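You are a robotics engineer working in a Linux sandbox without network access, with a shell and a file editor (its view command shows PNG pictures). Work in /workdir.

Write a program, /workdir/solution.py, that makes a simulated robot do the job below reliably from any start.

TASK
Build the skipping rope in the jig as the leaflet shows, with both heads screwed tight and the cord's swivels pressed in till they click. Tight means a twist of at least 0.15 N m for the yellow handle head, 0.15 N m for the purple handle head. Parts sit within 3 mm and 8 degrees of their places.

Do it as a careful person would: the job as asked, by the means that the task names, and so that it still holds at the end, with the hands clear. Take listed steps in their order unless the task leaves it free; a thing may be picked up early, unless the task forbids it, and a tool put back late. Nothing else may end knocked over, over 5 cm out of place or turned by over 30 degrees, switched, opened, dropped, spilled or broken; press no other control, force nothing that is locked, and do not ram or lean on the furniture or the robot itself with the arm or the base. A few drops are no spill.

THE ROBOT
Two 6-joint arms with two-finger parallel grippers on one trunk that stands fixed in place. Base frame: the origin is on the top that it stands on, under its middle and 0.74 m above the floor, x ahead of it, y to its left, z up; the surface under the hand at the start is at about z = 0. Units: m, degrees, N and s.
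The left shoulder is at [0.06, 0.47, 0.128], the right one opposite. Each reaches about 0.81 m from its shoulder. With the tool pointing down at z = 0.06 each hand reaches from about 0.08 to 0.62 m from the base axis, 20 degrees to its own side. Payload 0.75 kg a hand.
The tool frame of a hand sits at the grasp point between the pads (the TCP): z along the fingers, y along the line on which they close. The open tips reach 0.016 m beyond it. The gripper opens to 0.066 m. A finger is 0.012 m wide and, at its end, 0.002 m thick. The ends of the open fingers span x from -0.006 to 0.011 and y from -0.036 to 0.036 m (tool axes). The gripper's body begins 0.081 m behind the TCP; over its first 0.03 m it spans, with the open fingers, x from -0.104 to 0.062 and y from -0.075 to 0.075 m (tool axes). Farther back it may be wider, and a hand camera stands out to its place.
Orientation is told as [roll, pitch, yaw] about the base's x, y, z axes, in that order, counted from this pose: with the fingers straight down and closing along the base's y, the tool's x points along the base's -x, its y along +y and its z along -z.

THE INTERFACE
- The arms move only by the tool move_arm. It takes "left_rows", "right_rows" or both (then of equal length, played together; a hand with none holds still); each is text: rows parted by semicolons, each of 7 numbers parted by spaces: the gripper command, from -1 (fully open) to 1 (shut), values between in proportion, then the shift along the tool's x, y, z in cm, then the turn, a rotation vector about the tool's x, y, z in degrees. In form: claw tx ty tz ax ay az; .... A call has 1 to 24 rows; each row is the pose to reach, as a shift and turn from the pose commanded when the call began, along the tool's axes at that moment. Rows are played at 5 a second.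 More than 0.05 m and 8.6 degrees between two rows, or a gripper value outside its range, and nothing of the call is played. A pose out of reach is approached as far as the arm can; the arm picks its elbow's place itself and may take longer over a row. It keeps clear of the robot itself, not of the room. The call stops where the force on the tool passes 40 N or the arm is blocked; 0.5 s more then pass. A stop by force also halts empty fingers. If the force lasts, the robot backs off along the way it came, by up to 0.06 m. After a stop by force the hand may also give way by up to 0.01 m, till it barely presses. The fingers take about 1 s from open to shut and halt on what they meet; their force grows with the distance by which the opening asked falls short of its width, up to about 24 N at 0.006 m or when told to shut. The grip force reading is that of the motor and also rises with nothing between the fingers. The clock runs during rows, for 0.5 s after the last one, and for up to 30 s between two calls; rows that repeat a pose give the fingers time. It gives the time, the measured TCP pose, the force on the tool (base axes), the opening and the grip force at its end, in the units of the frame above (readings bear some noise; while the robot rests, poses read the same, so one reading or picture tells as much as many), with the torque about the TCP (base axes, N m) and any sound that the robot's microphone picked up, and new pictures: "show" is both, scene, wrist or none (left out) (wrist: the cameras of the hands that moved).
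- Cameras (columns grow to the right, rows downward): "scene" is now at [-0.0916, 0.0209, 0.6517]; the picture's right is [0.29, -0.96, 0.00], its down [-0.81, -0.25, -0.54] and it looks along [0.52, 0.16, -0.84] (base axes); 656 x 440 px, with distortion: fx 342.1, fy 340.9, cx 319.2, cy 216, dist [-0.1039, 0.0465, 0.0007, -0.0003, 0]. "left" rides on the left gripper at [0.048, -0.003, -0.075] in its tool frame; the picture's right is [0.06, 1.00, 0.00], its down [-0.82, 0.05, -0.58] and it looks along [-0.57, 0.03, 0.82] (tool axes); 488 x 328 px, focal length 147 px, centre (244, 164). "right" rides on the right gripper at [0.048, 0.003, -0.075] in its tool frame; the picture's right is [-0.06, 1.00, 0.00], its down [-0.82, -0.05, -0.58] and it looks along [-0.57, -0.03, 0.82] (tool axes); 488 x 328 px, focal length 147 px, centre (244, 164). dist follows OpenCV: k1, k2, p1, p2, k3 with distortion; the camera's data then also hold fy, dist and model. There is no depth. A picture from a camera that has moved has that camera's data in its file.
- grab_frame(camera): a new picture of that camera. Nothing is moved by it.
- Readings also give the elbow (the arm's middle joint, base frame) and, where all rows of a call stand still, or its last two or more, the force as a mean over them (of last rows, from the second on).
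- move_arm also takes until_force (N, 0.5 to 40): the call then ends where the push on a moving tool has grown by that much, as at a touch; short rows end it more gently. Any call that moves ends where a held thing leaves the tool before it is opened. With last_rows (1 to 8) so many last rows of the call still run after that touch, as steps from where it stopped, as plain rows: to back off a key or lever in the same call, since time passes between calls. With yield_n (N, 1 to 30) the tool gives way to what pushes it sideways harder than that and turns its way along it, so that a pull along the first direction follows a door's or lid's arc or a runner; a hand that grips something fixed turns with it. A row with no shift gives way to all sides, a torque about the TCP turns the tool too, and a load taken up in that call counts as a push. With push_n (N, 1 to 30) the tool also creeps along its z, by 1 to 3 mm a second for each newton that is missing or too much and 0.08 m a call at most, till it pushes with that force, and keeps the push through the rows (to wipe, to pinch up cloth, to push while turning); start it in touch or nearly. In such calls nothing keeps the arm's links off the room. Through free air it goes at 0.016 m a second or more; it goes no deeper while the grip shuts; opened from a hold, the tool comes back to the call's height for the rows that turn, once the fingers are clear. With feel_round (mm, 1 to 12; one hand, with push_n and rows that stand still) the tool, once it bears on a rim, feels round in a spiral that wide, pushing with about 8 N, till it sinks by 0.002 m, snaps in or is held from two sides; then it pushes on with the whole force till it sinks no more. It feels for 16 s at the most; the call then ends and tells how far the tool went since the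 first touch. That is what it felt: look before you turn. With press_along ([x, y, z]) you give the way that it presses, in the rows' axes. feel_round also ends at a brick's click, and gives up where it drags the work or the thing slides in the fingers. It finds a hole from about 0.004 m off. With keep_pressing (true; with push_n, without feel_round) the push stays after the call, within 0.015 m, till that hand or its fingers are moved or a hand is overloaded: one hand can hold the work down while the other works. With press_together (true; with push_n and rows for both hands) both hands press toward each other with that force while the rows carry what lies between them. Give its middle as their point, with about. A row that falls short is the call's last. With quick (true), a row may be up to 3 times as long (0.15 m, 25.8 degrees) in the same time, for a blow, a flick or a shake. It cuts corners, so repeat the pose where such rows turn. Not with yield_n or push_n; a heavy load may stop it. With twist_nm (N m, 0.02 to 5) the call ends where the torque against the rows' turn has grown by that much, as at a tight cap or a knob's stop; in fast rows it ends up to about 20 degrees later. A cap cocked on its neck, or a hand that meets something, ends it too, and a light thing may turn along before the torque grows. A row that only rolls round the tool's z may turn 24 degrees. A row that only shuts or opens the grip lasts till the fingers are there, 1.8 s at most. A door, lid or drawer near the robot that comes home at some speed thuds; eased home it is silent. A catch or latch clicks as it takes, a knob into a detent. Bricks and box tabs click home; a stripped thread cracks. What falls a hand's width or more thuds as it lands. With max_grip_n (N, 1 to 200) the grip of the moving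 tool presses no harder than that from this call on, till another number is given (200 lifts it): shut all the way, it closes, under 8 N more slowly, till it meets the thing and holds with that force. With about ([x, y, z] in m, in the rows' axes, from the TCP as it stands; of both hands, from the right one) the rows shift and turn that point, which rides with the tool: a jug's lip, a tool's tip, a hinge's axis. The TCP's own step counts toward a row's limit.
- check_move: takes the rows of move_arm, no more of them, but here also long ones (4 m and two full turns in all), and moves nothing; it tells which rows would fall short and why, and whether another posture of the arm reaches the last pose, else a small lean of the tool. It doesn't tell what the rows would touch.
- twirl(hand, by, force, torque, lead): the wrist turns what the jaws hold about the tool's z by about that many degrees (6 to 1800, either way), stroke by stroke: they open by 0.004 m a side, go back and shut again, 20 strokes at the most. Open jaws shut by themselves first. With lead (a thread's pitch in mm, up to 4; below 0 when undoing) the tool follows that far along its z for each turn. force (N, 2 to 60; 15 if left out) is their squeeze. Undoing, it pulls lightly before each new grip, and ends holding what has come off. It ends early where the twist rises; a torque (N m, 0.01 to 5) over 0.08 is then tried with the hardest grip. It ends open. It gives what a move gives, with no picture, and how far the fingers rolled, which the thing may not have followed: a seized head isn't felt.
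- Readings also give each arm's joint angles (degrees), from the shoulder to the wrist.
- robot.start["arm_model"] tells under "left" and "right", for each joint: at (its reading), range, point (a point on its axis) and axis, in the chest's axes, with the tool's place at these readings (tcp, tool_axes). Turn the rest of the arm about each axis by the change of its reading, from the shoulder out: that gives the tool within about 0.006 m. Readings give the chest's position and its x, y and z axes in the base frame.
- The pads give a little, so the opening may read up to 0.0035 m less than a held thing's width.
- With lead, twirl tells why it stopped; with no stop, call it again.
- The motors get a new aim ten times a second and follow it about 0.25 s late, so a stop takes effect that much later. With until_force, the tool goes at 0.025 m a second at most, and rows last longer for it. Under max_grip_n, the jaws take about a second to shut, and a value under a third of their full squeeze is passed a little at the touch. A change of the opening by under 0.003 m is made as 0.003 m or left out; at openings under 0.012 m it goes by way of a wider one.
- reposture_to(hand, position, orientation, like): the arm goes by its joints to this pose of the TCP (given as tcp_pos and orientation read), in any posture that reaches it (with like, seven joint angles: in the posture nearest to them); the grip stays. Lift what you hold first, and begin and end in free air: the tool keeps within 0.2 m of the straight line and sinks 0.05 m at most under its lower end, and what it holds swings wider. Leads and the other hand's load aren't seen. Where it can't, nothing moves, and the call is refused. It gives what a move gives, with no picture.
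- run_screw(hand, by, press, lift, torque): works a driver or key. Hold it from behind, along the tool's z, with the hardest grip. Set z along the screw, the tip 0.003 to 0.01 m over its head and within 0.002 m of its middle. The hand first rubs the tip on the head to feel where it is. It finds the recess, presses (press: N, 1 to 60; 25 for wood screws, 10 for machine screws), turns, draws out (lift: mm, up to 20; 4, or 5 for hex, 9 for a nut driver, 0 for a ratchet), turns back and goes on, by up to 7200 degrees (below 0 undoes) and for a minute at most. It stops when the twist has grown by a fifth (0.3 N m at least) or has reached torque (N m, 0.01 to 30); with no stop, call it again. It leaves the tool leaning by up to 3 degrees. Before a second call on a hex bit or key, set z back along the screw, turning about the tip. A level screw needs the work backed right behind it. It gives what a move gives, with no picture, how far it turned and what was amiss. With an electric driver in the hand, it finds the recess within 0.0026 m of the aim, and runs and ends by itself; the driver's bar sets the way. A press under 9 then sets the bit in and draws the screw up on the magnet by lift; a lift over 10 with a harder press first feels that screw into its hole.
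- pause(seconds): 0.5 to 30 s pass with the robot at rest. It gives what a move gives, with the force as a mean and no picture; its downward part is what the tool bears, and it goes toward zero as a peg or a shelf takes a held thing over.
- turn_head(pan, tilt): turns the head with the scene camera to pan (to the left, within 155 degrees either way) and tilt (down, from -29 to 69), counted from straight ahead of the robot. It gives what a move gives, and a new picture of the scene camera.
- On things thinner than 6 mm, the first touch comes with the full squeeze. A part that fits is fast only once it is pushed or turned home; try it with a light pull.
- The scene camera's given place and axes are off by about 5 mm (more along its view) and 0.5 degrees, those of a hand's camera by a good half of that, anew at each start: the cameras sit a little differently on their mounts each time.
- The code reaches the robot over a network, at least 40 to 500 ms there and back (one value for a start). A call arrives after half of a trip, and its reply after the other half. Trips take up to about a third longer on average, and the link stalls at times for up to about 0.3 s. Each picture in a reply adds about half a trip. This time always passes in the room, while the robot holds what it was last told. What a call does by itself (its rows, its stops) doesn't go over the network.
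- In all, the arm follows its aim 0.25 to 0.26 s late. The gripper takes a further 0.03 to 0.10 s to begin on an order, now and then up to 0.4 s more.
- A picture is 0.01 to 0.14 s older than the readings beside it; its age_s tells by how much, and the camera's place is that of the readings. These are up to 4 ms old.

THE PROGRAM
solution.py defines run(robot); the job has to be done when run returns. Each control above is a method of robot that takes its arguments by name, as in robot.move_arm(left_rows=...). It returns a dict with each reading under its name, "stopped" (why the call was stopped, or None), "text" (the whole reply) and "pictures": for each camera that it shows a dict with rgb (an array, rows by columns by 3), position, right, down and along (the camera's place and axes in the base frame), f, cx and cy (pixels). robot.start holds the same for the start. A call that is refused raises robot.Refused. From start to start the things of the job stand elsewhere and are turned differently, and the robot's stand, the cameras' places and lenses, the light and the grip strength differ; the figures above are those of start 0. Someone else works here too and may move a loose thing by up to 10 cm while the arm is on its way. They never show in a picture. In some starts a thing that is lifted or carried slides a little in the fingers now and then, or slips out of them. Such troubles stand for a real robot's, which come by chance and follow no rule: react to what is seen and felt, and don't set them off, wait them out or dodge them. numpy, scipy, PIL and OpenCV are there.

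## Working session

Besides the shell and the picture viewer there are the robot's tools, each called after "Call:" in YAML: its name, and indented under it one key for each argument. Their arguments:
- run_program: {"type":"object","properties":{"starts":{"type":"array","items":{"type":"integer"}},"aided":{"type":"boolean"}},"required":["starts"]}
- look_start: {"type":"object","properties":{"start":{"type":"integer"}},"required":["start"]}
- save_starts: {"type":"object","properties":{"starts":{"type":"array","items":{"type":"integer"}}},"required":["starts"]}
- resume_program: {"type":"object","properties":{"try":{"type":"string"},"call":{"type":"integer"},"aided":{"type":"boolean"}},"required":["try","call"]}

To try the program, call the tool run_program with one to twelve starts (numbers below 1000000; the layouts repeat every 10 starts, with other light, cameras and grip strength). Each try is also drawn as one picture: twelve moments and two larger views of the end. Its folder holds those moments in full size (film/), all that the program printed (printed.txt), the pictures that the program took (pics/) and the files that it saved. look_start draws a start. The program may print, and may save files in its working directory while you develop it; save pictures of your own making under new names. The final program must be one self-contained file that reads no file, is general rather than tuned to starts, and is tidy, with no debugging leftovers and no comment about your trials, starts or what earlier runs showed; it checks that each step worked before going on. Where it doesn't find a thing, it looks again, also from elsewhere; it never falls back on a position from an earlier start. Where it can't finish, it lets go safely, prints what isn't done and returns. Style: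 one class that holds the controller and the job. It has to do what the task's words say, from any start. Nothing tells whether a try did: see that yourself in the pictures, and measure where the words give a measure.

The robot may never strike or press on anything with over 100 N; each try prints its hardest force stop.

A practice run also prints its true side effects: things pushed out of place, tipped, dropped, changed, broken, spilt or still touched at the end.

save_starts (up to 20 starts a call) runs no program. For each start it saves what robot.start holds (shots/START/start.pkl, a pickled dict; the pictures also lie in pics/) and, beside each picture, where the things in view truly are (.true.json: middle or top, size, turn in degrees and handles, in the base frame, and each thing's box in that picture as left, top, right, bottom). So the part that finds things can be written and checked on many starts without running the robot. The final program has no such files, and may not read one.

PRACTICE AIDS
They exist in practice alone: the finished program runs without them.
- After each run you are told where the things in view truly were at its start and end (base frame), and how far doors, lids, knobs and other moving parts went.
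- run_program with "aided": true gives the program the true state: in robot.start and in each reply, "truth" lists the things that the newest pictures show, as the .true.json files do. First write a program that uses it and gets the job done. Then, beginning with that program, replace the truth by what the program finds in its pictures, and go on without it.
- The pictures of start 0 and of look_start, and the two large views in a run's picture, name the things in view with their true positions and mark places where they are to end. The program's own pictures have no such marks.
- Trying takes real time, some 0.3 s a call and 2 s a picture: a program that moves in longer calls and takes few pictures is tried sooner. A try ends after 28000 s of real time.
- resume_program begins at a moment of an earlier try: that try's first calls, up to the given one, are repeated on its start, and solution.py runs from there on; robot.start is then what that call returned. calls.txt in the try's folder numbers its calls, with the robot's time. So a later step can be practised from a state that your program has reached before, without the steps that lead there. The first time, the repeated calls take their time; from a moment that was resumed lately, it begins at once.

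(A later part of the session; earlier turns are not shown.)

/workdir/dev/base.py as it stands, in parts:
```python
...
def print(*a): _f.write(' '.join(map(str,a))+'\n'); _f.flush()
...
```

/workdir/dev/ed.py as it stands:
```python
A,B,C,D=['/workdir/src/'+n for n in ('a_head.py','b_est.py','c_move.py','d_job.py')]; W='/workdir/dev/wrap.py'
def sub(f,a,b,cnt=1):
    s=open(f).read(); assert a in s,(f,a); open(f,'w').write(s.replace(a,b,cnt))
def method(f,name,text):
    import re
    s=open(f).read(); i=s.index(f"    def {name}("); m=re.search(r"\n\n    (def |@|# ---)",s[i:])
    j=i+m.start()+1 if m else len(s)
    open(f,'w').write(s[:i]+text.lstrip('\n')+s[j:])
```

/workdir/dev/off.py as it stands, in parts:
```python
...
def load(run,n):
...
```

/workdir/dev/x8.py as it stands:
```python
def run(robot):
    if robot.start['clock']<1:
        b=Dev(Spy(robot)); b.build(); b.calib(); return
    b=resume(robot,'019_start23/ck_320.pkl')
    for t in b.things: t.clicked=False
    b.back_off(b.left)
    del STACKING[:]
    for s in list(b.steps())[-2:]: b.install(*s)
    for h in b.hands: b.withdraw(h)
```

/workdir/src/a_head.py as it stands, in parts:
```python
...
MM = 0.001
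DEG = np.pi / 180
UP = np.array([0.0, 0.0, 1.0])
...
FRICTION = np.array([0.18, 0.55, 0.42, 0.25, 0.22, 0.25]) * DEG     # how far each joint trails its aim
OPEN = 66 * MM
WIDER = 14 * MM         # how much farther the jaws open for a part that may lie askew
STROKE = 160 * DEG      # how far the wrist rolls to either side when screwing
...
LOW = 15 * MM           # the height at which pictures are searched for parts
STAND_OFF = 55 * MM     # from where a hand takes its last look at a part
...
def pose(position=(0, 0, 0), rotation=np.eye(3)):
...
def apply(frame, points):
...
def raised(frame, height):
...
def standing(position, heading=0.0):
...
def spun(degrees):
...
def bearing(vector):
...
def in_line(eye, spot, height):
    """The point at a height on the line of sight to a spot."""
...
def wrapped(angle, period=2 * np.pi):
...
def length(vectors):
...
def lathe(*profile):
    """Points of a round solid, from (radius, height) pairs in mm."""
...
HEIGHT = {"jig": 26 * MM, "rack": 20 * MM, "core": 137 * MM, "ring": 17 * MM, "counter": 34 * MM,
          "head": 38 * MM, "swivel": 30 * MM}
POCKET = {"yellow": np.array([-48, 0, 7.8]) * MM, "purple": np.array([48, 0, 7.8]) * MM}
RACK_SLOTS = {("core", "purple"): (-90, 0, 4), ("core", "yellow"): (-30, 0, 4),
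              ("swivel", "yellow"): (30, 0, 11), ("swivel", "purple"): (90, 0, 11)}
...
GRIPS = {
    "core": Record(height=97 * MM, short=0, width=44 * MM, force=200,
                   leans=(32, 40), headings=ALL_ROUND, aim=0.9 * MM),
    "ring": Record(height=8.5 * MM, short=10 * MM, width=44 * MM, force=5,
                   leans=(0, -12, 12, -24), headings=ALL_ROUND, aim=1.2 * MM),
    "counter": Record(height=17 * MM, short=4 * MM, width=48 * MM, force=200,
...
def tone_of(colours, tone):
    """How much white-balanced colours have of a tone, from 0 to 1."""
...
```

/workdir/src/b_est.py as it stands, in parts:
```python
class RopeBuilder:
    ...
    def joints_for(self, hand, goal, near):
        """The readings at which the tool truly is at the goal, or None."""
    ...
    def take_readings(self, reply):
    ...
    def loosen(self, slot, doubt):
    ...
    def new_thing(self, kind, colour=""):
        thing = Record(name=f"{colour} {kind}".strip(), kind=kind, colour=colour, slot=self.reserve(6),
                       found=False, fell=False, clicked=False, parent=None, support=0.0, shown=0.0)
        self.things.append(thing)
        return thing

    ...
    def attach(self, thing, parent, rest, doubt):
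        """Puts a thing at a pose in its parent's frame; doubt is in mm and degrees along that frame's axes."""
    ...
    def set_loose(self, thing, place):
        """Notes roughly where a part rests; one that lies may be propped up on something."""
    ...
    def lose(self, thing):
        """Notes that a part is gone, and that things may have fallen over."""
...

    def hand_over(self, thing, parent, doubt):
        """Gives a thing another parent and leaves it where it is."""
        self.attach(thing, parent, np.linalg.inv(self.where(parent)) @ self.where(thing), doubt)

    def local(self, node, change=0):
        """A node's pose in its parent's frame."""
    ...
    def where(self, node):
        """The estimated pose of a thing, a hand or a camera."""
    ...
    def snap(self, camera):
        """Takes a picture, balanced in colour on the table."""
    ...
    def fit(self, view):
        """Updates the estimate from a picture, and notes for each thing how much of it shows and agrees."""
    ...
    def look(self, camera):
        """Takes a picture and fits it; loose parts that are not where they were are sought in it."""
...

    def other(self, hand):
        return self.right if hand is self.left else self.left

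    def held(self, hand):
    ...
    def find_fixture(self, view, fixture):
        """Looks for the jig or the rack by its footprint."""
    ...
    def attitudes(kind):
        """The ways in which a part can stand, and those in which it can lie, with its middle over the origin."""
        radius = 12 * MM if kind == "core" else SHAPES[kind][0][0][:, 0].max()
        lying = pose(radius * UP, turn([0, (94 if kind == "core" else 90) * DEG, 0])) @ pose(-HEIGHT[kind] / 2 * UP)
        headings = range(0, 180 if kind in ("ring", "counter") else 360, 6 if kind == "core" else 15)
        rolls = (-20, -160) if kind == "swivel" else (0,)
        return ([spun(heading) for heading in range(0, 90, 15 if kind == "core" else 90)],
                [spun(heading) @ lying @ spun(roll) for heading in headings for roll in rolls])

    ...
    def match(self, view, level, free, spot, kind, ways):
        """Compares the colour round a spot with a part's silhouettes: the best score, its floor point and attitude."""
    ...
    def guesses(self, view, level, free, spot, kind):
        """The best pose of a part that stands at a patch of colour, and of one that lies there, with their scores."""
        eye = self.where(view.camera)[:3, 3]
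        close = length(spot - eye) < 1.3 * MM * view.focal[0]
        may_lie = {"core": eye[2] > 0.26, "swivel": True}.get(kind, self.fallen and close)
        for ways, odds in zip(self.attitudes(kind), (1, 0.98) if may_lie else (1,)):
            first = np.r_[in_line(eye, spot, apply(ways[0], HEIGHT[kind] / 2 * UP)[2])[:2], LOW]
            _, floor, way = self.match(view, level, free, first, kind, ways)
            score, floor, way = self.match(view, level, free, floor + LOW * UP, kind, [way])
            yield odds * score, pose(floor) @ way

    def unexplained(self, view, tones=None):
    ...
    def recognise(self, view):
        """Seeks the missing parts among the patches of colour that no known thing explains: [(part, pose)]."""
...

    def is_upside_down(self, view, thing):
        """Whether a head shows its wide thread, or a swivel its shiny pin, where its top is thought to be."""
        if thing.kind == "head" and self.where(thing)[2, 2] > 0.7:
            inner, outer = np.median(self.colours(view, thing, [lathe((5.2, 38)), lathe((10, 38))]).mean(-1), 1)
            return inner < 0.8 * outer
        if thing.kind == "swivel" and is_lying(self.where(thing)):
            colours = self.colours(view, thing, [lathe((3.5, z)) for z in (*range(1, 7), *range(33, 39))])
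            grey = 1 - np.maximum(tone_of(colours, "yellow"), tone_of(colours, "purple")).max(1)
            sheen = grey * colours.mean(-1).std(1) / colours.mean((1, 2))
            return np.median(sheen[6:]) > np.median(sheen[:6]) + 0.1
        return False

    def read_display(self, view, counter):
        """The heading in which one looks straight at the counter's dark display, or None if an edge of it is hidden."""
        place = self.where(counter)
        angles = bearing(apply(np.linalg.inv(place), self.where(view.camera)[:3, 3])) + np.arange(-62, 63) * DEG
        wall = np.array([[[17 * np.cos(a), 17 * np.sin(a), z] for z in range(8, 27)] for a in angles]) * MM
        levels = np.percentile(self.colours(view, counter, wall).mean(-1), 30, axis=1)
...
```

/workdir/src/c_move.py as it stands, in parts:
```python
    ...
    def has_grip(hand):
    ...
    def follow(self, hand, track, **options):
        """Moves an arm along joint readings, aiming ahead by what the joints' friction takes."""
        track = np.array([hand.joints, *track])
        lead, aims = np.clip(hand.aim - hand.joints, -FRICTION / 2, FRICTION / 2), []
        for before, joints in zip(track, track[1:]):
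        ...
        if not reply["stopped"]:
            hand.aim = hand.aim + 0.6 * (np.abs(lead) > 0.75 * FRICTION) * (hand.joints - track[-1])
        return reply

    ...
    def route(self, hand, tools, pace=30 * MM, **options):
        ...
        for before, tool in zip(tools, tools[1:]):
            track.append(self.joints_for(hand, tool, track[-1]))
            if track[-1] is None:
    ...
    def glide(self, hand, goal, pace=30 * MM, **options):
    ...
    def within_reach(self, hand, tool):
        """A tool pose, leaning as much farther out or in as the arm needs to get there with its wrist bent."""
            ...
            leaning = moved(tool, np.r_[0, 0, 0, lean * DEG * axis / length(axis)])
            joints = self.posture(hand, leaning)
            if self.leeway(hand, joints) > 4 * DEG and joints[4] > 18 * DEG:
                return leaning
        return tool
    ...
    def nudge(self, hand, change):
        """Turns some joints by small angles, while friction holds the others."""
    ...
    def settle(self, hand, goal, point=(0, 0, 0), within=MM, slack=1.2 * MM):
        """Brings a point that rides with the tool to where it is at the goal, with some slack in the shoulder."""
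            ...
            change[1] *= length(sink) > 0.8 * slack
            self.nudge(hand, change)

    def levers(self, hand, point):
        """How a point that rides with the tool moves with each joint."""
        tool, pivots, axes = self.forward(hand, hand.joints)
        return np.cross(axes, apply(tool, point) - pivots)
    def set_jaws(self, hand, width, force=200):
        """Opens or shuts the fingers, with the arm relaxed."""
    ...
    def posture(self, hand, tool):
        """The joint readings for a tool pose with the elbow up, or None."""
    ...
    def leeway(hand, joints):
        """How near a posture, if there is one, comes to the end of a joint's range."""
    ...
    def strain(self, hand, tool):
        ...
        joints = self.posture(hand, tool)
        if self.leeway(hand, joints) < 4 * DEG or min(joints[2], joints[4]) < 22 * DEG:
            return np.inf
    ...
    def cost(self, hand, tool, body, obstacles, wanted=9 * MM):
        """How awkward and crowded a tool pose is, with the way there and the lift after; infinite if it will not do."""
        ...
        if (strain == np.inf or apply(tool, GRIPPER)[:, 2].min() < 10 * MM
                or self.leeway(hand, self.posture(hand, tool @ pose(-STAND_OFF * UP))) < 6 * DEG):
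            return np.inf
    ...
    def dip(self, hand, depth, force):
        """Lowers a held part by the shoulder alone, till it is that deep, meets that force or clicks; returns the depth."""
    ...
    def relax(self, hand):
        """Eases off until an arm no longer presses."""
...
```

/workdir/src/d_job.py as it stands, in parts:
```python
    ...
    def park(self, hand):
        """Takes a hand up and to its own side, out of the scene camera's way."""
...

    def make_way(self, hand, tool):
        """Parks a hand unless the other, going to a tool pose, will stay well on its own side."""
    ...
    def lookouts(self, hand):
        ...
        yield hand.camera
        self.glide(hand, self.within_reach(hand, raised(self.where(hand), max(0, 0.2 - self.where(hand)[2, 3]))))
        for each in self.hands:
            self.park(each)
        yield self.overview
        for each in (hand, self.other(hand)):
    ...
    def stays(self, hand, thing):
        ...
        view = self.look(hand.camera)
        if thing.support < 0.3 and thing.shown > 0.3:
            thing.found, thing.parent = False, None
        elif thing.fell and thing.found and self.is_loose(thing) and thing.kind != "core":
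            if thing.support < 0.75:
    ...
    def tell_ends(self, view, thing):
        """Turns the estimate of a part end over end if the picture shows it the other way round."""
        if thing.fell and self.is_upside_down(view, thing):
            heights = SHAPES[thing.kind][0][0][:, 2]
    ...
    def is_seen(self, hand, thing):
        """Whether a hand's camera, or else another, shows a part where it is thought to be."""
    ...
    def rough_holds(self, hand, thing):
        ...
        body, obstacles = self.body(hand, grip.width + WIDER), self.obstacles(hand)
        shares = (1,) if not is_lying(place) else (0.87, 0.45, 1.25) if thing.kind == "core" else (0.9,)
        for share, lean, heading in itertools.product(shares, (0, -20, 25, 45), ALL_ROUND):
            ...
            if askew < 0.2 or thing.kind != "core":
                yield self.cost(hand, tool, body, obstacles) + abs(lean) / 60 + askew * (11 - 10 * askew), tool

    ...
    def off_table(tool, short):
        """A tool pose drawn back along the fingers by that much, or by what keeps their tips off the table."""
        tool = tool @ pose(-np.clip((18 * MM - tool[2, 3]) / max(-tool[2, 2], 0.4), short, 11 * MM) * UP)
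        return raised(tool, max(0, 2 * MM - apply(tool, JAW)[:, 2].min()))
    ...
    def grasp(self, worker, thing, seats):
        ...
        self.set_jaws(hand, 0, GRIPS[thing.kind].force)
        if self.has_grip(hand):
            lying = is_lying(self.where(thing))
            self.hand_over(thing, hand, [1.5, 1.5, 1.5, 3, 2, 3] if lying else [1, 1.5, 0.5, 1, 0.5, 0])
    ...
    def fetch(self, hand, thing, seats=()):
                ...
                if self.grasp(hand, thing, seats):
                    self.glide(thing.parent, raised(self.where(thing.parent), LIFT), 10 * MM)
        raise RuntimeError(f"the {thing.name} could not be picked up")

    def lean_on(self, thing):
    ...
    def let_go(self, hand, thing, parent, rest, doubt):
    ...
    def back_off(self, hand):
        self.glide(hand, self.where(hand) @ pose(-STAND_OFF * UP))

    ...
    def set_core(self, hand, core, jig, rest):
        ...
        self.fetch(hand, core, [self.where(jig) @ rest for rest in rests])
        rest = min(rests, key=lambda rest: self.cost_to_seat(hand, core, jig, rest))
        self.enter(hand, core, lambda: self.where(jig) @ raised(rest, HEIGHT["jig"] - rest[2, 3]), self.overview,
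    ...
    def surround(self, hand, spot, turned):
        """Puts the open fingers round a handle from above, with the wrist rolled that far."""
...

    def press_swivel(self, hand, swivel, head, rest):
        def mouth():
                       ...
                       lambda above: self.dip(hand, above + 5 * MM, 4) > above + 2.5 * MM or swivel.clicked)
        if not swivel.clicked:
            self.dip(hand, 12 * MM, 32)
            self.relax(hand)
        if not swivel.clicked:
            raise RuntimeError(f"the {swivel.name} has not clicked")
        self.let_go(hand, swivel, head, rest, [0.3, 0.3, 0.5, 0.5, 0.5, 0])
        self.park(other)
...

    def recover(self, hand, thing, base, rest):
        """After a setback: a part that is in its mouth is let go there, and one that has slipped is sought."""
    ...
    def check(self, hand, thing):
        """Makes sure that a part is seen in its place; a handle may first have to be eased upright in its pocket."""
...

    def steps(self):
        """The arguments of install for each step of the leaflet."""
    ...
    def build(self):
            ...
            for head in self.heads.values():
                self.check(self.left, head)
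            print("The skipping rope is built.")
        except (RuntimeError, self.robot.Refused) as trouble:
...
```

View /workdir/v/b.jpg

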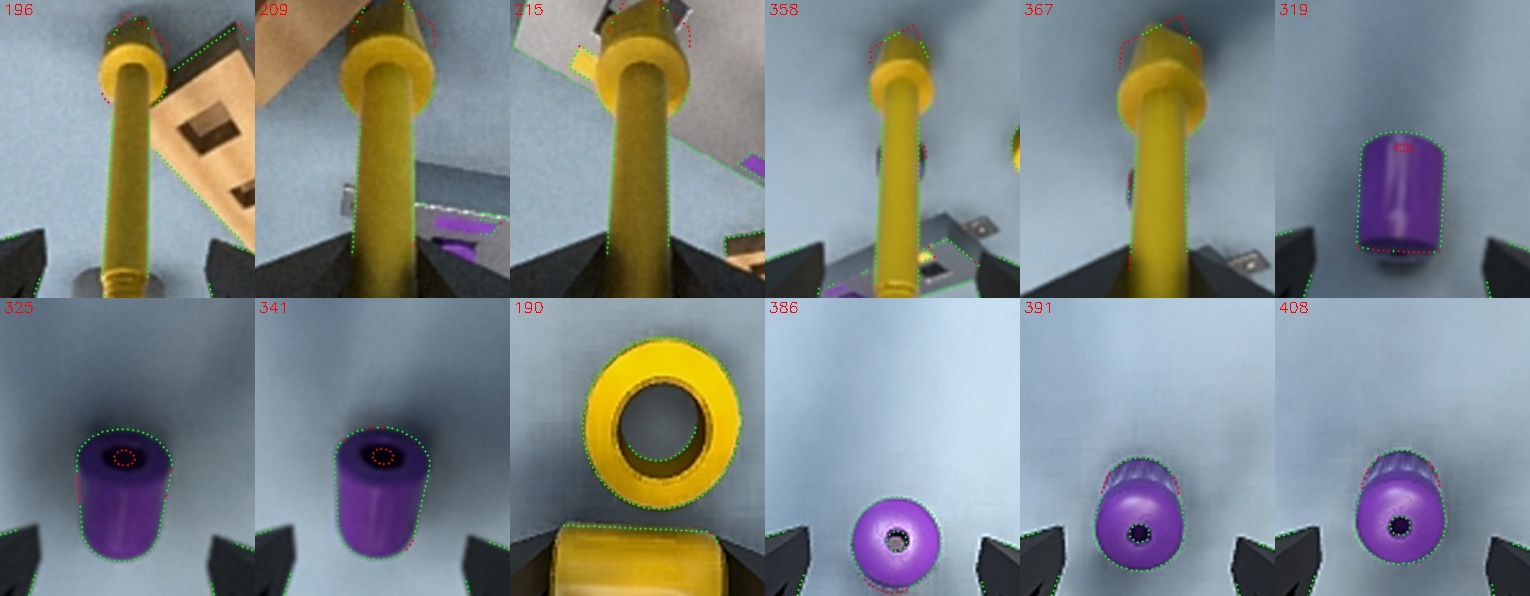

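```bash
cd /workdir && cat > /tmp/e5.py <<'E'
exec(open('/workdir/dev/ed.py').read())
# motion
sub(C,"            track.append(self.joints_for(hand, tool, track[-1]))","            track.append(self.joints_for(hand, tool, np.maximum(track[-1], [-9, -9, BENT, -9, -9, -9])))")
sub(A,"OPEN = 66 * MM\n","BENT = 14 * DEG         # the least bend of the elbow and of the wrist\nOPEN = 66 * MM\n")
sub(C,"hand.aim = hand.aim + 0.6 * (np.abs(lead) > 0.75 * FRICTION) * (hand.joints - track[-1])",
      "missed = hand.joints - track[-1]\n            hand.aim = hand.aim + 0.6 * missed * (np.abs(lead) > 0.75 * FRICTION) * (np.abs(missed).max() < 4 * DEG)")
sub(C,"""            joints = self.posture(hand, leaning)
            if self.leeway(hand, joints) > 4 * DEG and joints[4] > 18 * DEG:
""","""            if self.is_easy(hand, self.posture(hand, leaning)):
""")
method(C,'leeway','''
    def is_easy(hand, joints, bent=BENT):
        """Whether there is a posture, and it keeps off the ends of the joints' ranges."""
        return (joints is not None and min(joints[2], joints[4]) > bent
                and np.min([joints - hand.limits[:, 0], hand.limits[:, 1] - joints]) > 4 * DEG)
''')
sub(C,"if self.leeway(hand, joints) < 4 * DEG or min(joints[2], joints[4]) < 22 * DEG:","if not self.is_easy(hand, joints, 22 * DEG):")
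sub(C,"or self.leeway(hand, self.posture(hand, tool @ pose(-STAND_OFF * UP))) < 6 * DEG):","or not self.is_easy(hand, self.posture(hand, tool @ pose(-STAND_OFF * UP)))):")
sub(C,"""            self.nudge(hand, change)
""","""            self.nudge(hand, change)
            if hand.force[2] > 15:
                self.relax(hand)
                break
""")
sub(D,"self.glide(hand, self.where(hand) @ pose(-STAND_OFF * UP))","self.glide(hand, self.within_reach(hand, self.where(hand) @ pose(-STAND_OFF * UP)))")
sub(D,"np.clip((18 * MM - tool[2, 3]) / max(-tool[2, 2], 0.4), short, 11 * MM)","np.clip((23 * MM - tool[2, 3]) / max(-tool[2, 2], 0.4), short, 10 * MM)")
# vision
sub(B,'''        rolls = (-20, -160) if kind == "swivel" else (0,)
        return ([spun(heading) for heading in range(0, 90, 15 if kind == "core" else 90)],
''','''        rolls = (0, 90, 180) if kind == "swivel" else (0,)
        return ([spun(heading) for heading in {"core": range(0, 90, 15), "swivel": ()}.get(kind, (0,))],
''')
sub(B,'''        for ways, odds in zip(self.attitudes(kind), (1, 0.98) if may_lie else (1,)):
            first = np.r_[in_line(eye, spot, apply(ways[0], HEIGHT[kind] / 2 * UP)[2])[:2], LOW]
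            _, floor, way = self.match(view, level, free, first, kind, ways)
            score, floor, way = self.match(view, level, free, floor + LOW * UP, kind, [way])
            yield odds * score, pose(floor) @ way
''','''        for ways, odds in zip(self.attitudes(kind), (1, 0.98 * may_lie)):
            if ways and odds:
                first = np.r_[in_line(eye, spot, apply(ways[0], HEIGHT[kind] / 2 * UP)[2])[:2], LOW]
                _, floor, way = self.match(view, level, free, first, kind, ways)
                score, floor, way = self.match(view, level, free, floor + LOW * UP, kind, [way])
                yield odds * score, pose(floor) @ way
''')
method(B,'is_upside_down','''
    def is_upside_down(self, view, thing):
        """Whether a head shows its wide thread, or a swivel its shiny pin, at the other end than was thought."""
        sight = apply(np.linalg.inv(self.where(thing)), self.where(view.camera)[:3, 3]) - HEIGHT[thing.kind] / 2 * UP
        if thing.kind == "head" and abs(sight[2]) > 0.55 * length(sight):
            end = 38 * (sight[2] > 0)
            inner, outer = np.median(self.colours(view, thing, [lathe((5.2, end)), lathe((10.5, end))]).mean(-1), 1)
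            return inner < 0.78 * outer if end else inner > 0.88 * outer
        if thing.kind == "swivel":
            colours = self.colours(view, thing, [lathe((3.5, z)) for z in (*range(1, 7), *range(33, 39))])
            grey = 1 - np.maximum(tone_of(colours, "yellow"), tone_of(colours, "purple"))
            levels = colours.mean(-1) / np.average(colours.mean(-1), weights=grey ** 4 + 1e-3) - 1
            sheen = np.sqrt(np.mean(grey ** 4 * levels ** 2, 1))
            DBG.append((np.median(sheen[:6]), np.median(sheen[6:])))
            return np.median(sheen[6:]) > np.median(sheen[:6]) + 0.1
        return False
''')
sub(B,'''    def other(self, hand):''','''    def find_spin(self, hand, core):
        """Finds how a held core's square foot is turned, by trying it all ways against a picture."""
        view, place, results = self.snap(hand.camera), self.local(core), []
        before = self.state, self.covariance
        for angle in range(-40, 41, 10):
            self.state, self.covariance = before[0].copy(), before[1].copy()
            self.attach(core, hand, place @ spun(angle), [1.5, 1.5, 1.5, 3, 2, 3])
            self.fit(view)
            results.append((core.support, core.rest, self.state, self.covariance))
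        _, core.rest, self.state, self.covariance = max(results, key=lambda result: result[0])

    def other(self, hand):''')
sub(D,"""        rest = min(rests, key=lambda rest: self.cost_to_seat""","""        if core.upset:
            self.find_spin(hand, core)
        rest = min(rests, key=lambda rest: self.cost_to_seat""")
for f in (B,D,W):
    s=open(f).read().replace('.fell','.upset').replace('fell=False','upset=False'); open(f,'w').write(s)
# rack
sub(D,"""        if thing.support < 0.3 and thing.shown > 0.3:
            thing.found, thing.parent = False, None
""","""        if thing.support < 0.3 < thing.shown and thing.parent is self.rack:
            self.clear_view(hand)
            self.find_fixture(self.snap(self.overview), self.rack)
            self.look(self.overview)
            if thing.support < 0.3:
                self.lose(thing)
            return False
        if thing.support < 0.3 < thing.shown:
            thing.found, thing.parent = False, None
""")
sub(D,"""        self.glide(hand, self.within_reach(hand, raised(self.where(hand), max(0, 0.2 - self.where(hand)[2, 3]))))
        for each in self.hands:
            self.park(each)
""","""        self.clear_view(hand)
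""")
sub(D,"""    def make_way(""",'''    def clear_view(self, hand):
        """Parks both hands; the given one first rises straight up, as something unknown may stand beside it."""
        tool = self.where(hand)
        self.glide(hand, self.within_reach(hand, raised(tool, max(0, 0.2 - tool[2, 3]))))
        for each in self.hands:
            self.park(each)

    def make_way(''')
sub(D,"""        if self.has_grip(hand):
            lying""","""        self.jolt_rack(thing)
        if self.has_grip(hand):
            lying""")
sub(D,"""LIFT), 10 * MM)
        raise""","""LIFT), 10 * MM)
                    self.jolt_rack(thing)
        raise""")
sub(B,'''    def hand_over(''','''    def jolt_rack(self, thing):
        """Allows for the rack, which stands loose, having shifted while one of its parts was handled."""
        if (thing.kind, thing.colour) in RACK_SLOTS:
            self.loosen(self.rack.slot[[0, 1, 5]], [2.5 * MM, 2.5 * MM, DEG])

    def hand_over(''')
sub(D,"""(0.87, 0.45, 1.25) if thing.kind == "core" else (0.9,)""","""(0.9, 0.45, 1.25) if thing.kind == "core" else (0.9, 0.6, 1.2)""")
sub(D,"""                yield self.cost(hand, tool, body, obstacles) + abs(lean) / 60 + askew * (11 - 10 * askew), tool""",
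"""                flaws = abs(lean) / 60 + askew * (11 - 10 * askew) + 4 * abs(share - shares[0])
                yield self.cost(hand, tool, body, obstacles) + flaws, tool""")
# swivel
sub(D,"""        if not swivel.clicked:
            self.dip(hand, 12 * MM, 32)
            self.relax(hand)
        if not swivel.clicked:
            raise RuntimeError(f"the {swivel.name} has not clicked")
""","""        self.press_home(hand, swivel)
""")
sub(D,'''    def press_swivel(''','''    def press_home(self, hand, swivel):
        """Presses a swivel down till it clicks, gripping it higher up if the fingertips bear on the head first."""
        for regrip in (False, True, True):
            if regrip:
                self.set_jaws(hand, hand.opening + 5 * MM)
                place = self.where(swivel)
                self.settle(hand, raised(self.where(hand), 3.5 * MM))
                self.set_jaws(hand, 0)
                self.attach(swivel, hand, np.linalg.inv(self.where(hand)) @ place, [1.5, 1, 1.5, 2, 2, 2])
            if not swivel.clicked:
                self.dip(hand, 12 * MM, 30)
                self.relax(hand)
            if swivel.clicked:
                return
        raise RuntimeError(f"the {swivel.name} has not clicked")

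    def press_swivel(''')
s=open(D).read(); i=s.index("    def recover("); j=s.index("    def steps(")
open(D,'w').write(s[:i]+'''    def is_in_place(self, hand, thing):
        """Whether a part is seen in its place; a handle may first have to be eased upright in its pocket."""
        pocket = min(apply(self.where(self.jig), list(POCKET.values())),
                     key=lambda spot: length(spot - self.where(thing)[:3, 3]))
        if self.is_seen(hand, thing):
            return True
        self.clear_view(hand)
        self.set_jaws(self.left, 56 * MM)
        for turned in (0, 90, 0, 90):
            self.surround(self.left, pocket + 145 * MM * UP, turned * DEG)
            self.set_jaws(self.left, 0, 8)
            self.set_jaws(self.left, 56 * MM)
            if self.is_seen(self.left, thing):
                break
        else:
            self.lose(thing)
        self.park(self.left)
        return thing.found

    def recover(self, hand, thing, base, rest):
        """After a setback: a part that is in its mouth is let go there, and one that has slipped is given up as lost."""
        thing.upset = True
        if thing.parent is self.other(hand):
            hand = thing.parent
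        if thing.parent is hand:
            spot = apply(np.linalg.inv(self.where(base)), self.where(thing)[:3, 3])
            aside = length(spot[:2] - rest[:2, 3])
            self.take_readings(self.robot.pause(seconds=2))
            if self.has_grip(hand) and (aside > 10 * MM or spot[2] > HEIGHT[base.kind]):
                return
            if aside > 20 * MM:
                self.lose(thing)
                self.set_jaws(hand, GRIPS[thing.kind].width)
                return
        if thing.parent is hand or not thing.found:
            self.let_go(hand, thing, base, rest, [0.5, 0.5, 5, 0.5, 0.5, 0])
            self.is_in_place(hand, thing)
        else:
            self.set_jaws(hand, max(hand.jaws, GRIPS[thing.kind].width))

    def install(self, action, hand, thing, base, position):
        """Carries out one step of the leaflet, till the part is seen in its place, square with the jig."""
        rest = standing(position, bearing(self.where(self.jig)[:, 0]) - bearing(self.where(base)[:, 0]))
        trouble = None
        for _ in range(6):
            try:
                if trouble:
                    self.recover(hand, thing, base, rest)
                trouble = None
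                action(hand, thing, base, rest)
                if self.is_in_place(hand, thing):
                    return
            except (RuntimeError, self.robot.Refused) as setback:
                trouble = setback
        raise trouble or RuntimeError(f"the {thing.name} is not seen in its place")

'''+s[j:])
sub(D,"""                self.check(self.left, head)
""","""                if not self.is_in_place(self.left, head):
                    raise RuntimeError(f"the {head.colour} handle is not seen upright in the jig")
""")
E
python3 /tmp/e5.py; cat > dev/t10.py <<'E'
exec(open('/workdir/dev/off.py').read())
DBG=[]
for run,n in (('023_start51',215),('023_start51',209),('023_start53',372),('023_start53',367),('023_start53',346)):
    b,v=load(run,n); b.snap=lambda c:v; c=b.held(b.left); h=bearing(b.where(c)[:,0]); b.find_spin(b.left,c); b.fit(v); print(run,n,round(h/DEG),'->',round(bearing(b.where(c)[:,0])/DEG),round(c.support,2))
for run,ns,yaw in (('022_start40',(379,420,427,434),-100),('023_start58',(363,369,375,392,398),-73),('023_start57',(383,392),-102),('023_start52',(530,),-149),('023_start52',(543,551,558,568),-161)):
  for n in ns:
    b,v=load(run,n); b.fallen=True; s=b.swivels['yellow']; s.found=False; s.parent=None; s.upset=True; f=[p for t,p in b.recognise(v) if t is s]
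    if not f: print(n,'not recognised'); continue
    b.set_loose(s,f[0]); b.fit(v); b.tell_ends(v,s); b.fit(v)
    print(run,n,'sup',round(s.support,2),'err',round(wrapped(bearing(b.where(s)[:,2])-(yaw+90)*DEG)/DEG),'tilt',round(b.where(s)[2,2]/DEG),np.round(DBG[-1],2))
E
OMP_NUM_THREADS=1 python3 dev/t10.py; grep -m2 'TRUE yellow handle core' <(sed -n '/^look 372/,$p' runs/023_start53/out.txt)
```

```text
023_start51 215 -90 -> -123 0.86
023_start51 209 69 -> 31 0.87
023_start53 372 180 -> 140 0.86
023_start53 367 78 -> 119 0.82
023_start53 346 99 -> 109 0.84
022_start40 379 sup 0.8 err 0 tilt 6 [0.38 0.03]
022_start40 420 sup 0.9 err 0 tilt 2 [0.42 0.08]
022_start40 427 sup 0.88 err 0 tilt 5 [0.35 0.14]
022_start40 434 sup 0.73 err -8 tilt -8 [0.61 0.94]
023_start58 363 sup 0.61 err -97 tilt 0 [0.04 0.04]
023_start58 369 sup 0.89 err 3 tilt 6 [0.1  0.43]
023_start58 375 sup 0.53 err 86 tilt -3 [0.03 0.05]
023_start58 392 sup 0.68 err -81 tilt 10 [0.05 0.02]
023_start58 398 sup 0.68 err -81 tilt 9 [0.05 0.03]
023_start57 383 sup 0.9 err -179 tilt 2 [0.12 0.27]
023_start57 392 sup 0.83 err 179 tilt -6 [0.04 0.02]
023_start52 530 sup 0.91 err 179 tilt -4 [0.39 0.09]
023_start52 543 sup 0.86 err -179 tilt -5 [0.31 0.06]
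023_start52 551 sup 0.9 err -178 tilt -6 [0.36 0.08]
023_start52 558 sup 0.89 err -178 tilt -2 [0.31 0.12]
023_start52 568 sup 0.9 err -177 tilt 0 [0.36 0.09]
TRUE yellow handle core [0.339, 0.187, 0.101] 132.0 1 [0.032, 0.169]
TRUE yellow handle core [0.339, 0.187, 0.1] 133.0 1 [0.032, 0.169]
```

```bash
cd /workdir && ls && wc -l src/* dev/wrap.py dev/x8.py dev/x9.py && cat dev/mk.sh && cat src/a_head.py
```

```text
__pycache__
dev
pics
runs
shots
solution.py
src
src_021
src_022
start0
v
   301 src/a_head.py
   555 src/b_est.py
   244 src/c_move.py
   587 src/d_job.py
   130 dev/wrap.py
     9 dev/x8.py
    13 dev/x9.py
  1839 total
cd /workdir; cat src/a_head.py src/b_est.py src/c_move.py src/d_job.py dev/wrap.py dev/$1.py > solution.py; python3 -m py_compile solution.py
"""Builds the skipping rope in its jig, in the order of the leaflet.

One Kalman estimate holds the errors of both arms and of the cameras together
with the poses of all things. Each picture refines it by fitting the outlines of
the things' known shapes, and all moves are planned in the frame so corrected.
Lengths are in metres and angles in radians; a pose is a 4 x 4 matrix.
"""
import itertools
from types import SimpleNamespace as Record

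import cv2
import numpy as np
from scipy.spatial import KDTree
from scipy.spatial.transform import Rotation

MM = 0.001
DEG = np.pi / 180
UP = np.array([0.0, 0.0, 1.0])
JOINTS = [0, 1, 3, 4, 5, 6]     # the real ones among the seven that are reported
FRICTION = np.array([0.18, 0.55, 0.42, 0.25, 0.22, 0.25]) * DEG     # how far each joint trails its aim
BENT = 14 * DEG         # the least bend of the elbow and of the wrist
OPEN = 66 * MM
WIDER = 14 * MM         # how much farther the jaws open for a part that may lie askew
STROKE = 160 * DEG      # how far the wrist rolls to either side when screwing
LIFT = 25 * MM          # how far a part is first lifted straight up
TWIST = 0.28            # N m at the wrist: the 0.15 asked for, the joint's friction, and some to spare
HOVER = 6 * MM          # how high over its place a part is lined up
LOW = 15 * MM           # the height at which pictures are searched for parts
STAND_OFF = 55 * MM     # from where a hand takes its last look at a part


# ------------------------------------------------------------------ geometry

def turn(vector):
    """The rotation matrix of a rotation vector."""
    return cv2.Rodrigues(np.array(vector, float))[0]


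def pose(position=(0, 0, 0), rotation=np.eye(3)):
    frame = np.eye(4)
    frame[:3, :3], frame[:3, 3] = rotation, position
    return frame


def apply(frame, points):
    return np.asarray(points) @ frame[:3, :3].T + frame[:3, 3]


def gap(first, second):
    """The shift and the rotation vector that lead from one pose to another."""
    rotation = Rotation.from_matrix(second[:3, :3] @ first[:3, :3].T)
    return np.r_[second[:3, 3] - first[:3, 3], rotation.as_rotvec()]


def moved(frame, step):
    """A pose after a step of the kind that gap returns."""
    return pose(frame[:3, 3] + step[:3], turn(step[3:6]) @ frame[:3, :3])


def raised(frame, height):
    return pose(height * UP) @ frame


def standing(position, heading=0.0):
    return pose(position, turn(heading * UP))


def spun(degrees):
    return standing((0, 0, 0), degrees * DEG)


def pointing(position, heading, lean=0.0):
    """A tool pose with the fingers down, or leaning out towards the heading."""
    return pose(position, turn(heading * UP) @ turn([0, -lean, 0]) @ np.diag([-1.0, 1.0, -1.0]))


def bearing(vector):
    return np.arctan2(vector[1], vector[0])


def in_line(eye, spot, height):
    """The point at a height on the line of sight to a spot."""
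    return eye + (spot - eye) * (height - eye[2]) / (spot - eye)[2]


def is_lying(frame):
    return abs(frame[2, 2]) < 0.7


def wrapped(angle, period=2 * np.pi):
    return (angle + period / 2) % period - period / 2


def ramped(values):
    """The lowest sequence that stays above the given one and changes by 15 mm a step at most."""
    steps = np.arange(len(values))
    return (values - 15 * MM * np.abs(steps - steps[:, None])).max(1)


def length(vectors):
    return np.linalg.norm(vectors, axis=-1)


# -------------------------------------------------------------------- shapes

def lathe(*profile):
    """Points of a round solid, from (radius, height) pairs in mm."""
    angles = np.linspace(0, 2 * np.pi, 48, endpoint=False)
    return np.array([[r * np.cos(a), r * np.sin(a), z] for r, z in profile for a in angles]) * MM


def block(xs, ys, zs):
    """Corners of a box, from its extents in mm."""
    return np.array(list(itertools.product(xs, ys, zs))) * MM


# A shape is a list of convex pieces, each with the tone by which its outline is found:
# "own" is the thing's colour, "any" takes whatever contrast there is, and "bore" is one end of a through hole.
SHAPES = {
    "jig": [(block((-85, 85), (-34.9, 34.9), (25.9,)), "any"),
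            (block((-63.2, -32.8), (-30.2, -19.8), (26,)), "yellow"),
            (block((32.8, 63.2), (-30.2, -19.8), (26,)), "purple"),
            (block((-85, 85), (-35, 35), (0, 26)), None), (block((-103, 103), (-12, 12), (0, 6)), None)],
    "rack": [(block((-120.2, 110.2), (-30.1, 30.1), (0, 20.2)), "wood")],
    "core": [(lathe((15, 20), (15, 24)), "own"),
             (lathe((7.7, 24), (7.7, 124.8)), "own"),
             (lathe((6.6, 124.8), (6.6, 136.2), (5.6, 137)), "own"),
             (block((-11, 11), (-11, 11), (0, 20)), "own")],
    "ring": [(lathe((13.6, 0), (15, 1.5), (15, 15.5), (13.7, 17)), "own"),
             (lathe((8.7, 0.7)), "bore"), (lathe((8.7, 16.3)), "bore")],
    "counter": [(lathe((16.4, 0), (16.9, 1), (16.9, 33), (16.4, 34)), "own"), (lathe((8.7, 33.1)), "any")],
    "head": [(lathe((15.7, 0), (15.5, 34.9), (11.8, 38)), "own"), (lathe((3.3, 36.7)), "any")],
    "swivel": [(lathe((7.5, 9), (8.45, 10.5), (8.45, 25.3), (5.3, 30)), "own"),
               (lathe((2.8, 7), (2.8, 11.5), (1.5, 13.2))[:, [0, 2, 1]] + 26 * MM * UP, "own"),
               (lathe((2.5, 0), (2.5, 9)), None)],
}
HEIGHT = {"jig": 26 * MM, "rack": 20 * MM, "core": 137 * MM, "ring": 17 * MM, "counter": 34 * MM,
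          "head": 38 * MM, "swivel": 30 * MM}
POCKET = {"yellow": np.array([-48, 0, 7.8]) * MM, "purple": np.array([48, 0, 7.8]) * MM}
RACK_SLOTS = {("core", "purple"): (-90, 0, 4), ("core", "yellow"): (-30, 0, 4),
              ("swivel", "yellow"): (30, 0, 11), ("swivel", "purple"): (90, 0, 11)}
FLANGE, HEAD_SEAT = 24 * MM, 126.3 * MM     # heights on a core
SWIVEL_SEAT = 29 * MM                       # height of the pin's tip in a head

# The leaflet's steps 3 to 8: (handle, part, colour of the part).
STACKING = [("yellow", "ring", "purple"), ("purple", "ring", "yellow"),
            ("yellow", "ring", "yellow"), ("purple", "ring", "purple"),
            ("yellow", "ring", "purple"), ("purple", "ring", "yellow"),
            ("yellow", "ring", "yellow"), ("purple", "ring", "purple"),
            ("yellow", "counter", "white"), ("purple", "ring", "yellow"),
            ("purple", "ring", "purple")]

# How parts are taken: at which height, how far the grasp point stays short of it, the jaws' width and force,
# the tool's leans and headings on the part in degrees, and how exactly the part has to be aimed at its place.
ALL_ROUND = range(0, 360, 10)
GRIPS = {
    "core": Record(height=97 * MM, short=0, width=44 * MM, force=200,
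                   leans=(32, 40), headings=ALL_ROUND, aim=0.9 * MM),
    "ring": Record(height=8.5 * MM, short=10 * MM, width=44 * MM, force=5,
                   leans=(0, -12, 12, -24), headings=ALL_ROUND, aim=1.2 * MM),
    "counter": Record(height=17 * MM, short=4 * MM, width=48 * MM, force=200,
                      leans=(0, -12, 12, -24), headings=ALL_ROUND, aim=1.1 * MM),
    "head": Record(height=19 * MM, short=4 * MM, width=46 * MM, force=200,
                   leans=(0,), headings=ALL_ROUND, aim=0.8 * MM),
    "swivel": Record(height=22 * MM, short=10 * MM, width=30 * MM, force=200,
                     leans=(20, 30, 40, 48, 55), headings=range(42, 139, 8), aim=0.6 * MM),
}

# The fixtures from above: (tone, heights, middle, half sizes, corner radius, wall), in mm.
FOOTPRINTS = {
    "jig": [("yellow", (26,), (-48, -25), (15, 5), 0, 9), ("purple", (26,), (48, -25), (15, 5), 0, 9)],
    "rack": [("wood", (2, 19), (-5, 0), (115, 30), 0, 12), ("purple", (26,), (-90, 0), (0, 0), 15, 15)],
}
TABLE = np.stack(np.meshgrid(np.arange(-40, 720, 2), np.arange(-500, 820, 2), [0], indexing="ij"), -1)[:, :, 0] * MM
TONES = {"yellow": -0.45, "purple": -0.3, "wood": -0.35, "dark": 0.3, "white": -0.15, "any": -0.1}  # with edge offsets

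FINGER = np.array([[7.8, 3.47, 16], [17.71, 21.7, -30], [-2.61, 0.84, 15], [-21.85, 5.92, -40]]) * MM
KNUCKLE = np.vstack([block((-24, 25), (6, 46), (-42, -62)), FINGER[[1, 3]]])
PALM = block((-45, 35), (-75, 75), (-78, -200))
JAW = np.vstack([block(np.linspace(-6 - 0.32 * back, 9 + 0.36 * back, 3 + back // 14),
                       np.linspace(0, 3 + 0.5 * back, 2 + back // 20), (16 - back,)) for back in range(0, 60, 7)])
GRIPPER = np.vstack([block(range(-32, 33, 8), range(-80, 81, 8), (-73, -100)),      # rail
                     block(range(34, 67, 8), range(-12, 13, 8), (-71, -92)),        # camera
                     block(range(-116, -35, 8), range(-28, 29, 8), (-93, -140)),    # housing
                     block(range(-40, 41, 20), range(-40, 41, 20), (-135, -215))])  # wrist


# ------------------------------------------------------------------ pictures

def tone_of(colours, tone):
    """How much white-balanced colours have of a tone, from 0 to 1."""
    red, green, blue = np.moveaxis(colours, -1, 0)
    level = np.maximum(np.maximum(red, green), blue) + 20
    if tone == "yellow":
        amount = (np.minimum(green, red) - blue) / level * 2 - 0.2
    elif tone == "purple":
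        amount = (np.minimum(1.15 * red, blue) - green) / level / 0.3
    elif tone == "wood":
        amount = (red - blue) / level / 0.3
    elif tone == "white":
        warmth, greenness = (red - blue) / level, (green - (red + blue) / 2) / level
        amount = np.min([10 * warmth + 1.25, 3 - 10 * warmth, 2.5 - 35 * np.abs(greenness), (level - 75) / 30], 0)
    else:
        amount = (150 - level) / 70
    return np.clip(amount, 0, 1)


def sample(image, pixels, method=cv2.INTER_LINEAR):
    """The image's values at a two-dimensional array of pixel positions."""
    return cv2.remap(image, pixels.astype(np.float32), None, method, borderMode=cv2.BORDER_REPLICATE)


def project(view, points):
    """Pixels of points that are given in the camera's own frame."""
    flat = points[..., :2] / np.maximum(points[..., 2:], MM)
    x, y = flat[..., 0], flat[..., 1]
    k1, k2, p1, p2, k3 = view.distortion
    r2 = np.minimum(x * x + y * y, 4)
    skew = np.stack([2 * p1 * x * y + p2 * (r2 + 2 * x * x), p1 * (r2 + 2 * y * y) + 2 * p2 * x * y], -1)
    return (flat * (1 + r2 * (k1 + r2 * (k2 + r2 * k3)))[..., None] + skew) * view.focal + view.centre


def in_picture(view, pixels):
    return np.all((pixels > 4) & (pixels < np.array(view.image.shape[1::-1]) - 5), axis=-1)


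def trace(view, points):
    """The outline of a convex piece in the camera's frame: evenly spaced points with their normals."""
    pixels = project(view, points)
    order = cv2.convexHull(pixels.astype(np.float32), returnPoints=False)[:, 0]
    corners, starts, ends = pixels[order], points[order], points[np.roll(order, -1)]
    sides = np.roll(corners, -1, 0) - corners
    spans = length(sides) + 1e-9
    normals = sides[:, ::-1] * [1, -1] / spans[:, None]
    walked = np.r_[0, np.cumsum(spans)]
    stops = np.linspace(0, walked[-1], int(np.clip(walked[-1] / 2, 12, 160)), endpoint=False)
    side = np.searchsorted(walked, stops, "right") - 1
    share = (stops - walked[side]) / spans[side]
    share = share * starts[side, 2] / (share * starts[side, 2] + (1 - share) * ends[side, 2])
    spots = starts[side] + share[:, None] * (ends - starts)[side]
    return Record(spots=spots, pixels=project(view, spots), normals=normals[side], depth=length(points).mean(),
                  walls=np.c_[normals, -(normals * corners).sum(1)], corners=corners,
                  low=corners.min(0), high=corners.max(0))


def prism(points, top=None, taper=0.0):
    """The upright prism around some points: its walls and its top."""
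    corners = cv2.convexHull(np.float32(points[:, :2]))[:, 0]
    sides = np.roll(corners, -1, 0) - corners
    corners, sides = corners[length(sides) > MM / 2], sides[length(sides) > MM / 2]
    normals = sides[:, ::-1] * [1, -1] / length(sides)[:, None]
    walls = np.c_[normals, np.full(len(sides), taper), -(normals * corners).sum(1)]
    return Record(walls=walls, corners=np.pad(corners, [(0, 0), (0, 1)]), top=top or points[:, 2].max())


def outside(shape, points):
    """How far points lie beyond the walls of an outline or a prism."""
    return (points @ shape.walls[:, :-1].T + shape.walls[:, -1]).max(-1)


def paint(mask, pixels, value):
    """Fills the convex hull of some pixel positions."""
    cv2.fillConvexPoly(mask, cv2.convexHull(np.int32(np.clip(pixels, -4000, 4000) * 16)), value, shift=4)


def disc(radius):
    return cv2.getStructuringElement(cv2.MORPH_ELLIPSE, (2 * radius + 1, 2 * radius + 1))


def sum_over(image, mask):
    return cv2.filter2D(np.float32(image), -1, np.float32(mask), borderType=cv2.BORDER_CONSTANT)


def mean_over(image, mask):
    return sum_over(image, mask / mask.sum())


def find_edges(image, outline, reach):
    """For each point of an outline: how far out the edge lies, in pixels, and whether there is one."""
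    offsets = np.arange(-reach - 3, reach + 3.01, 0.25)
    strips = sample(image, outline.pixels[:, None] + outline.normals[:, None] * offsets[:, None], cv2.INTER_CUBIC)
    plain = outline.tone in ("any", "white")
    levels = strips / 70 if plain else tone_of(strips, outline.tone)
    at = np.arange(12, len(offsets) - 12)
    contrast = levels[:, at - 3] + levels[:, at - 6] - levels[:, at + 3] - levels[:, at + 6]
    if plain:
        contrast = length(contrast)
    best = at[contrast.argmax(1)]
    window = np.arange(len(best))[:, None], best[:, None] + np.arange(-9, 10)

    def halfway(values):
        rise = (values - values[:, :1]) / (values[:, -1:] - values[:, :1] + 1e-6)
        return offsets[best + 9] + 0.125 - np.clip(2 * rise - 0.5, 0, 1).sum(1) / 4

    colours = strips[window]
    edges = halfway((colours * (colours[:, -2] - colours[:, 1])[:, None]).sum(2))
    if outline.tone in POCKET:
        edges = (edges + halfway(levels[window])) / 2
    return edges, (contrast.max(1) > 0.65) & (best > at[0]) & (best < at[-1])
```

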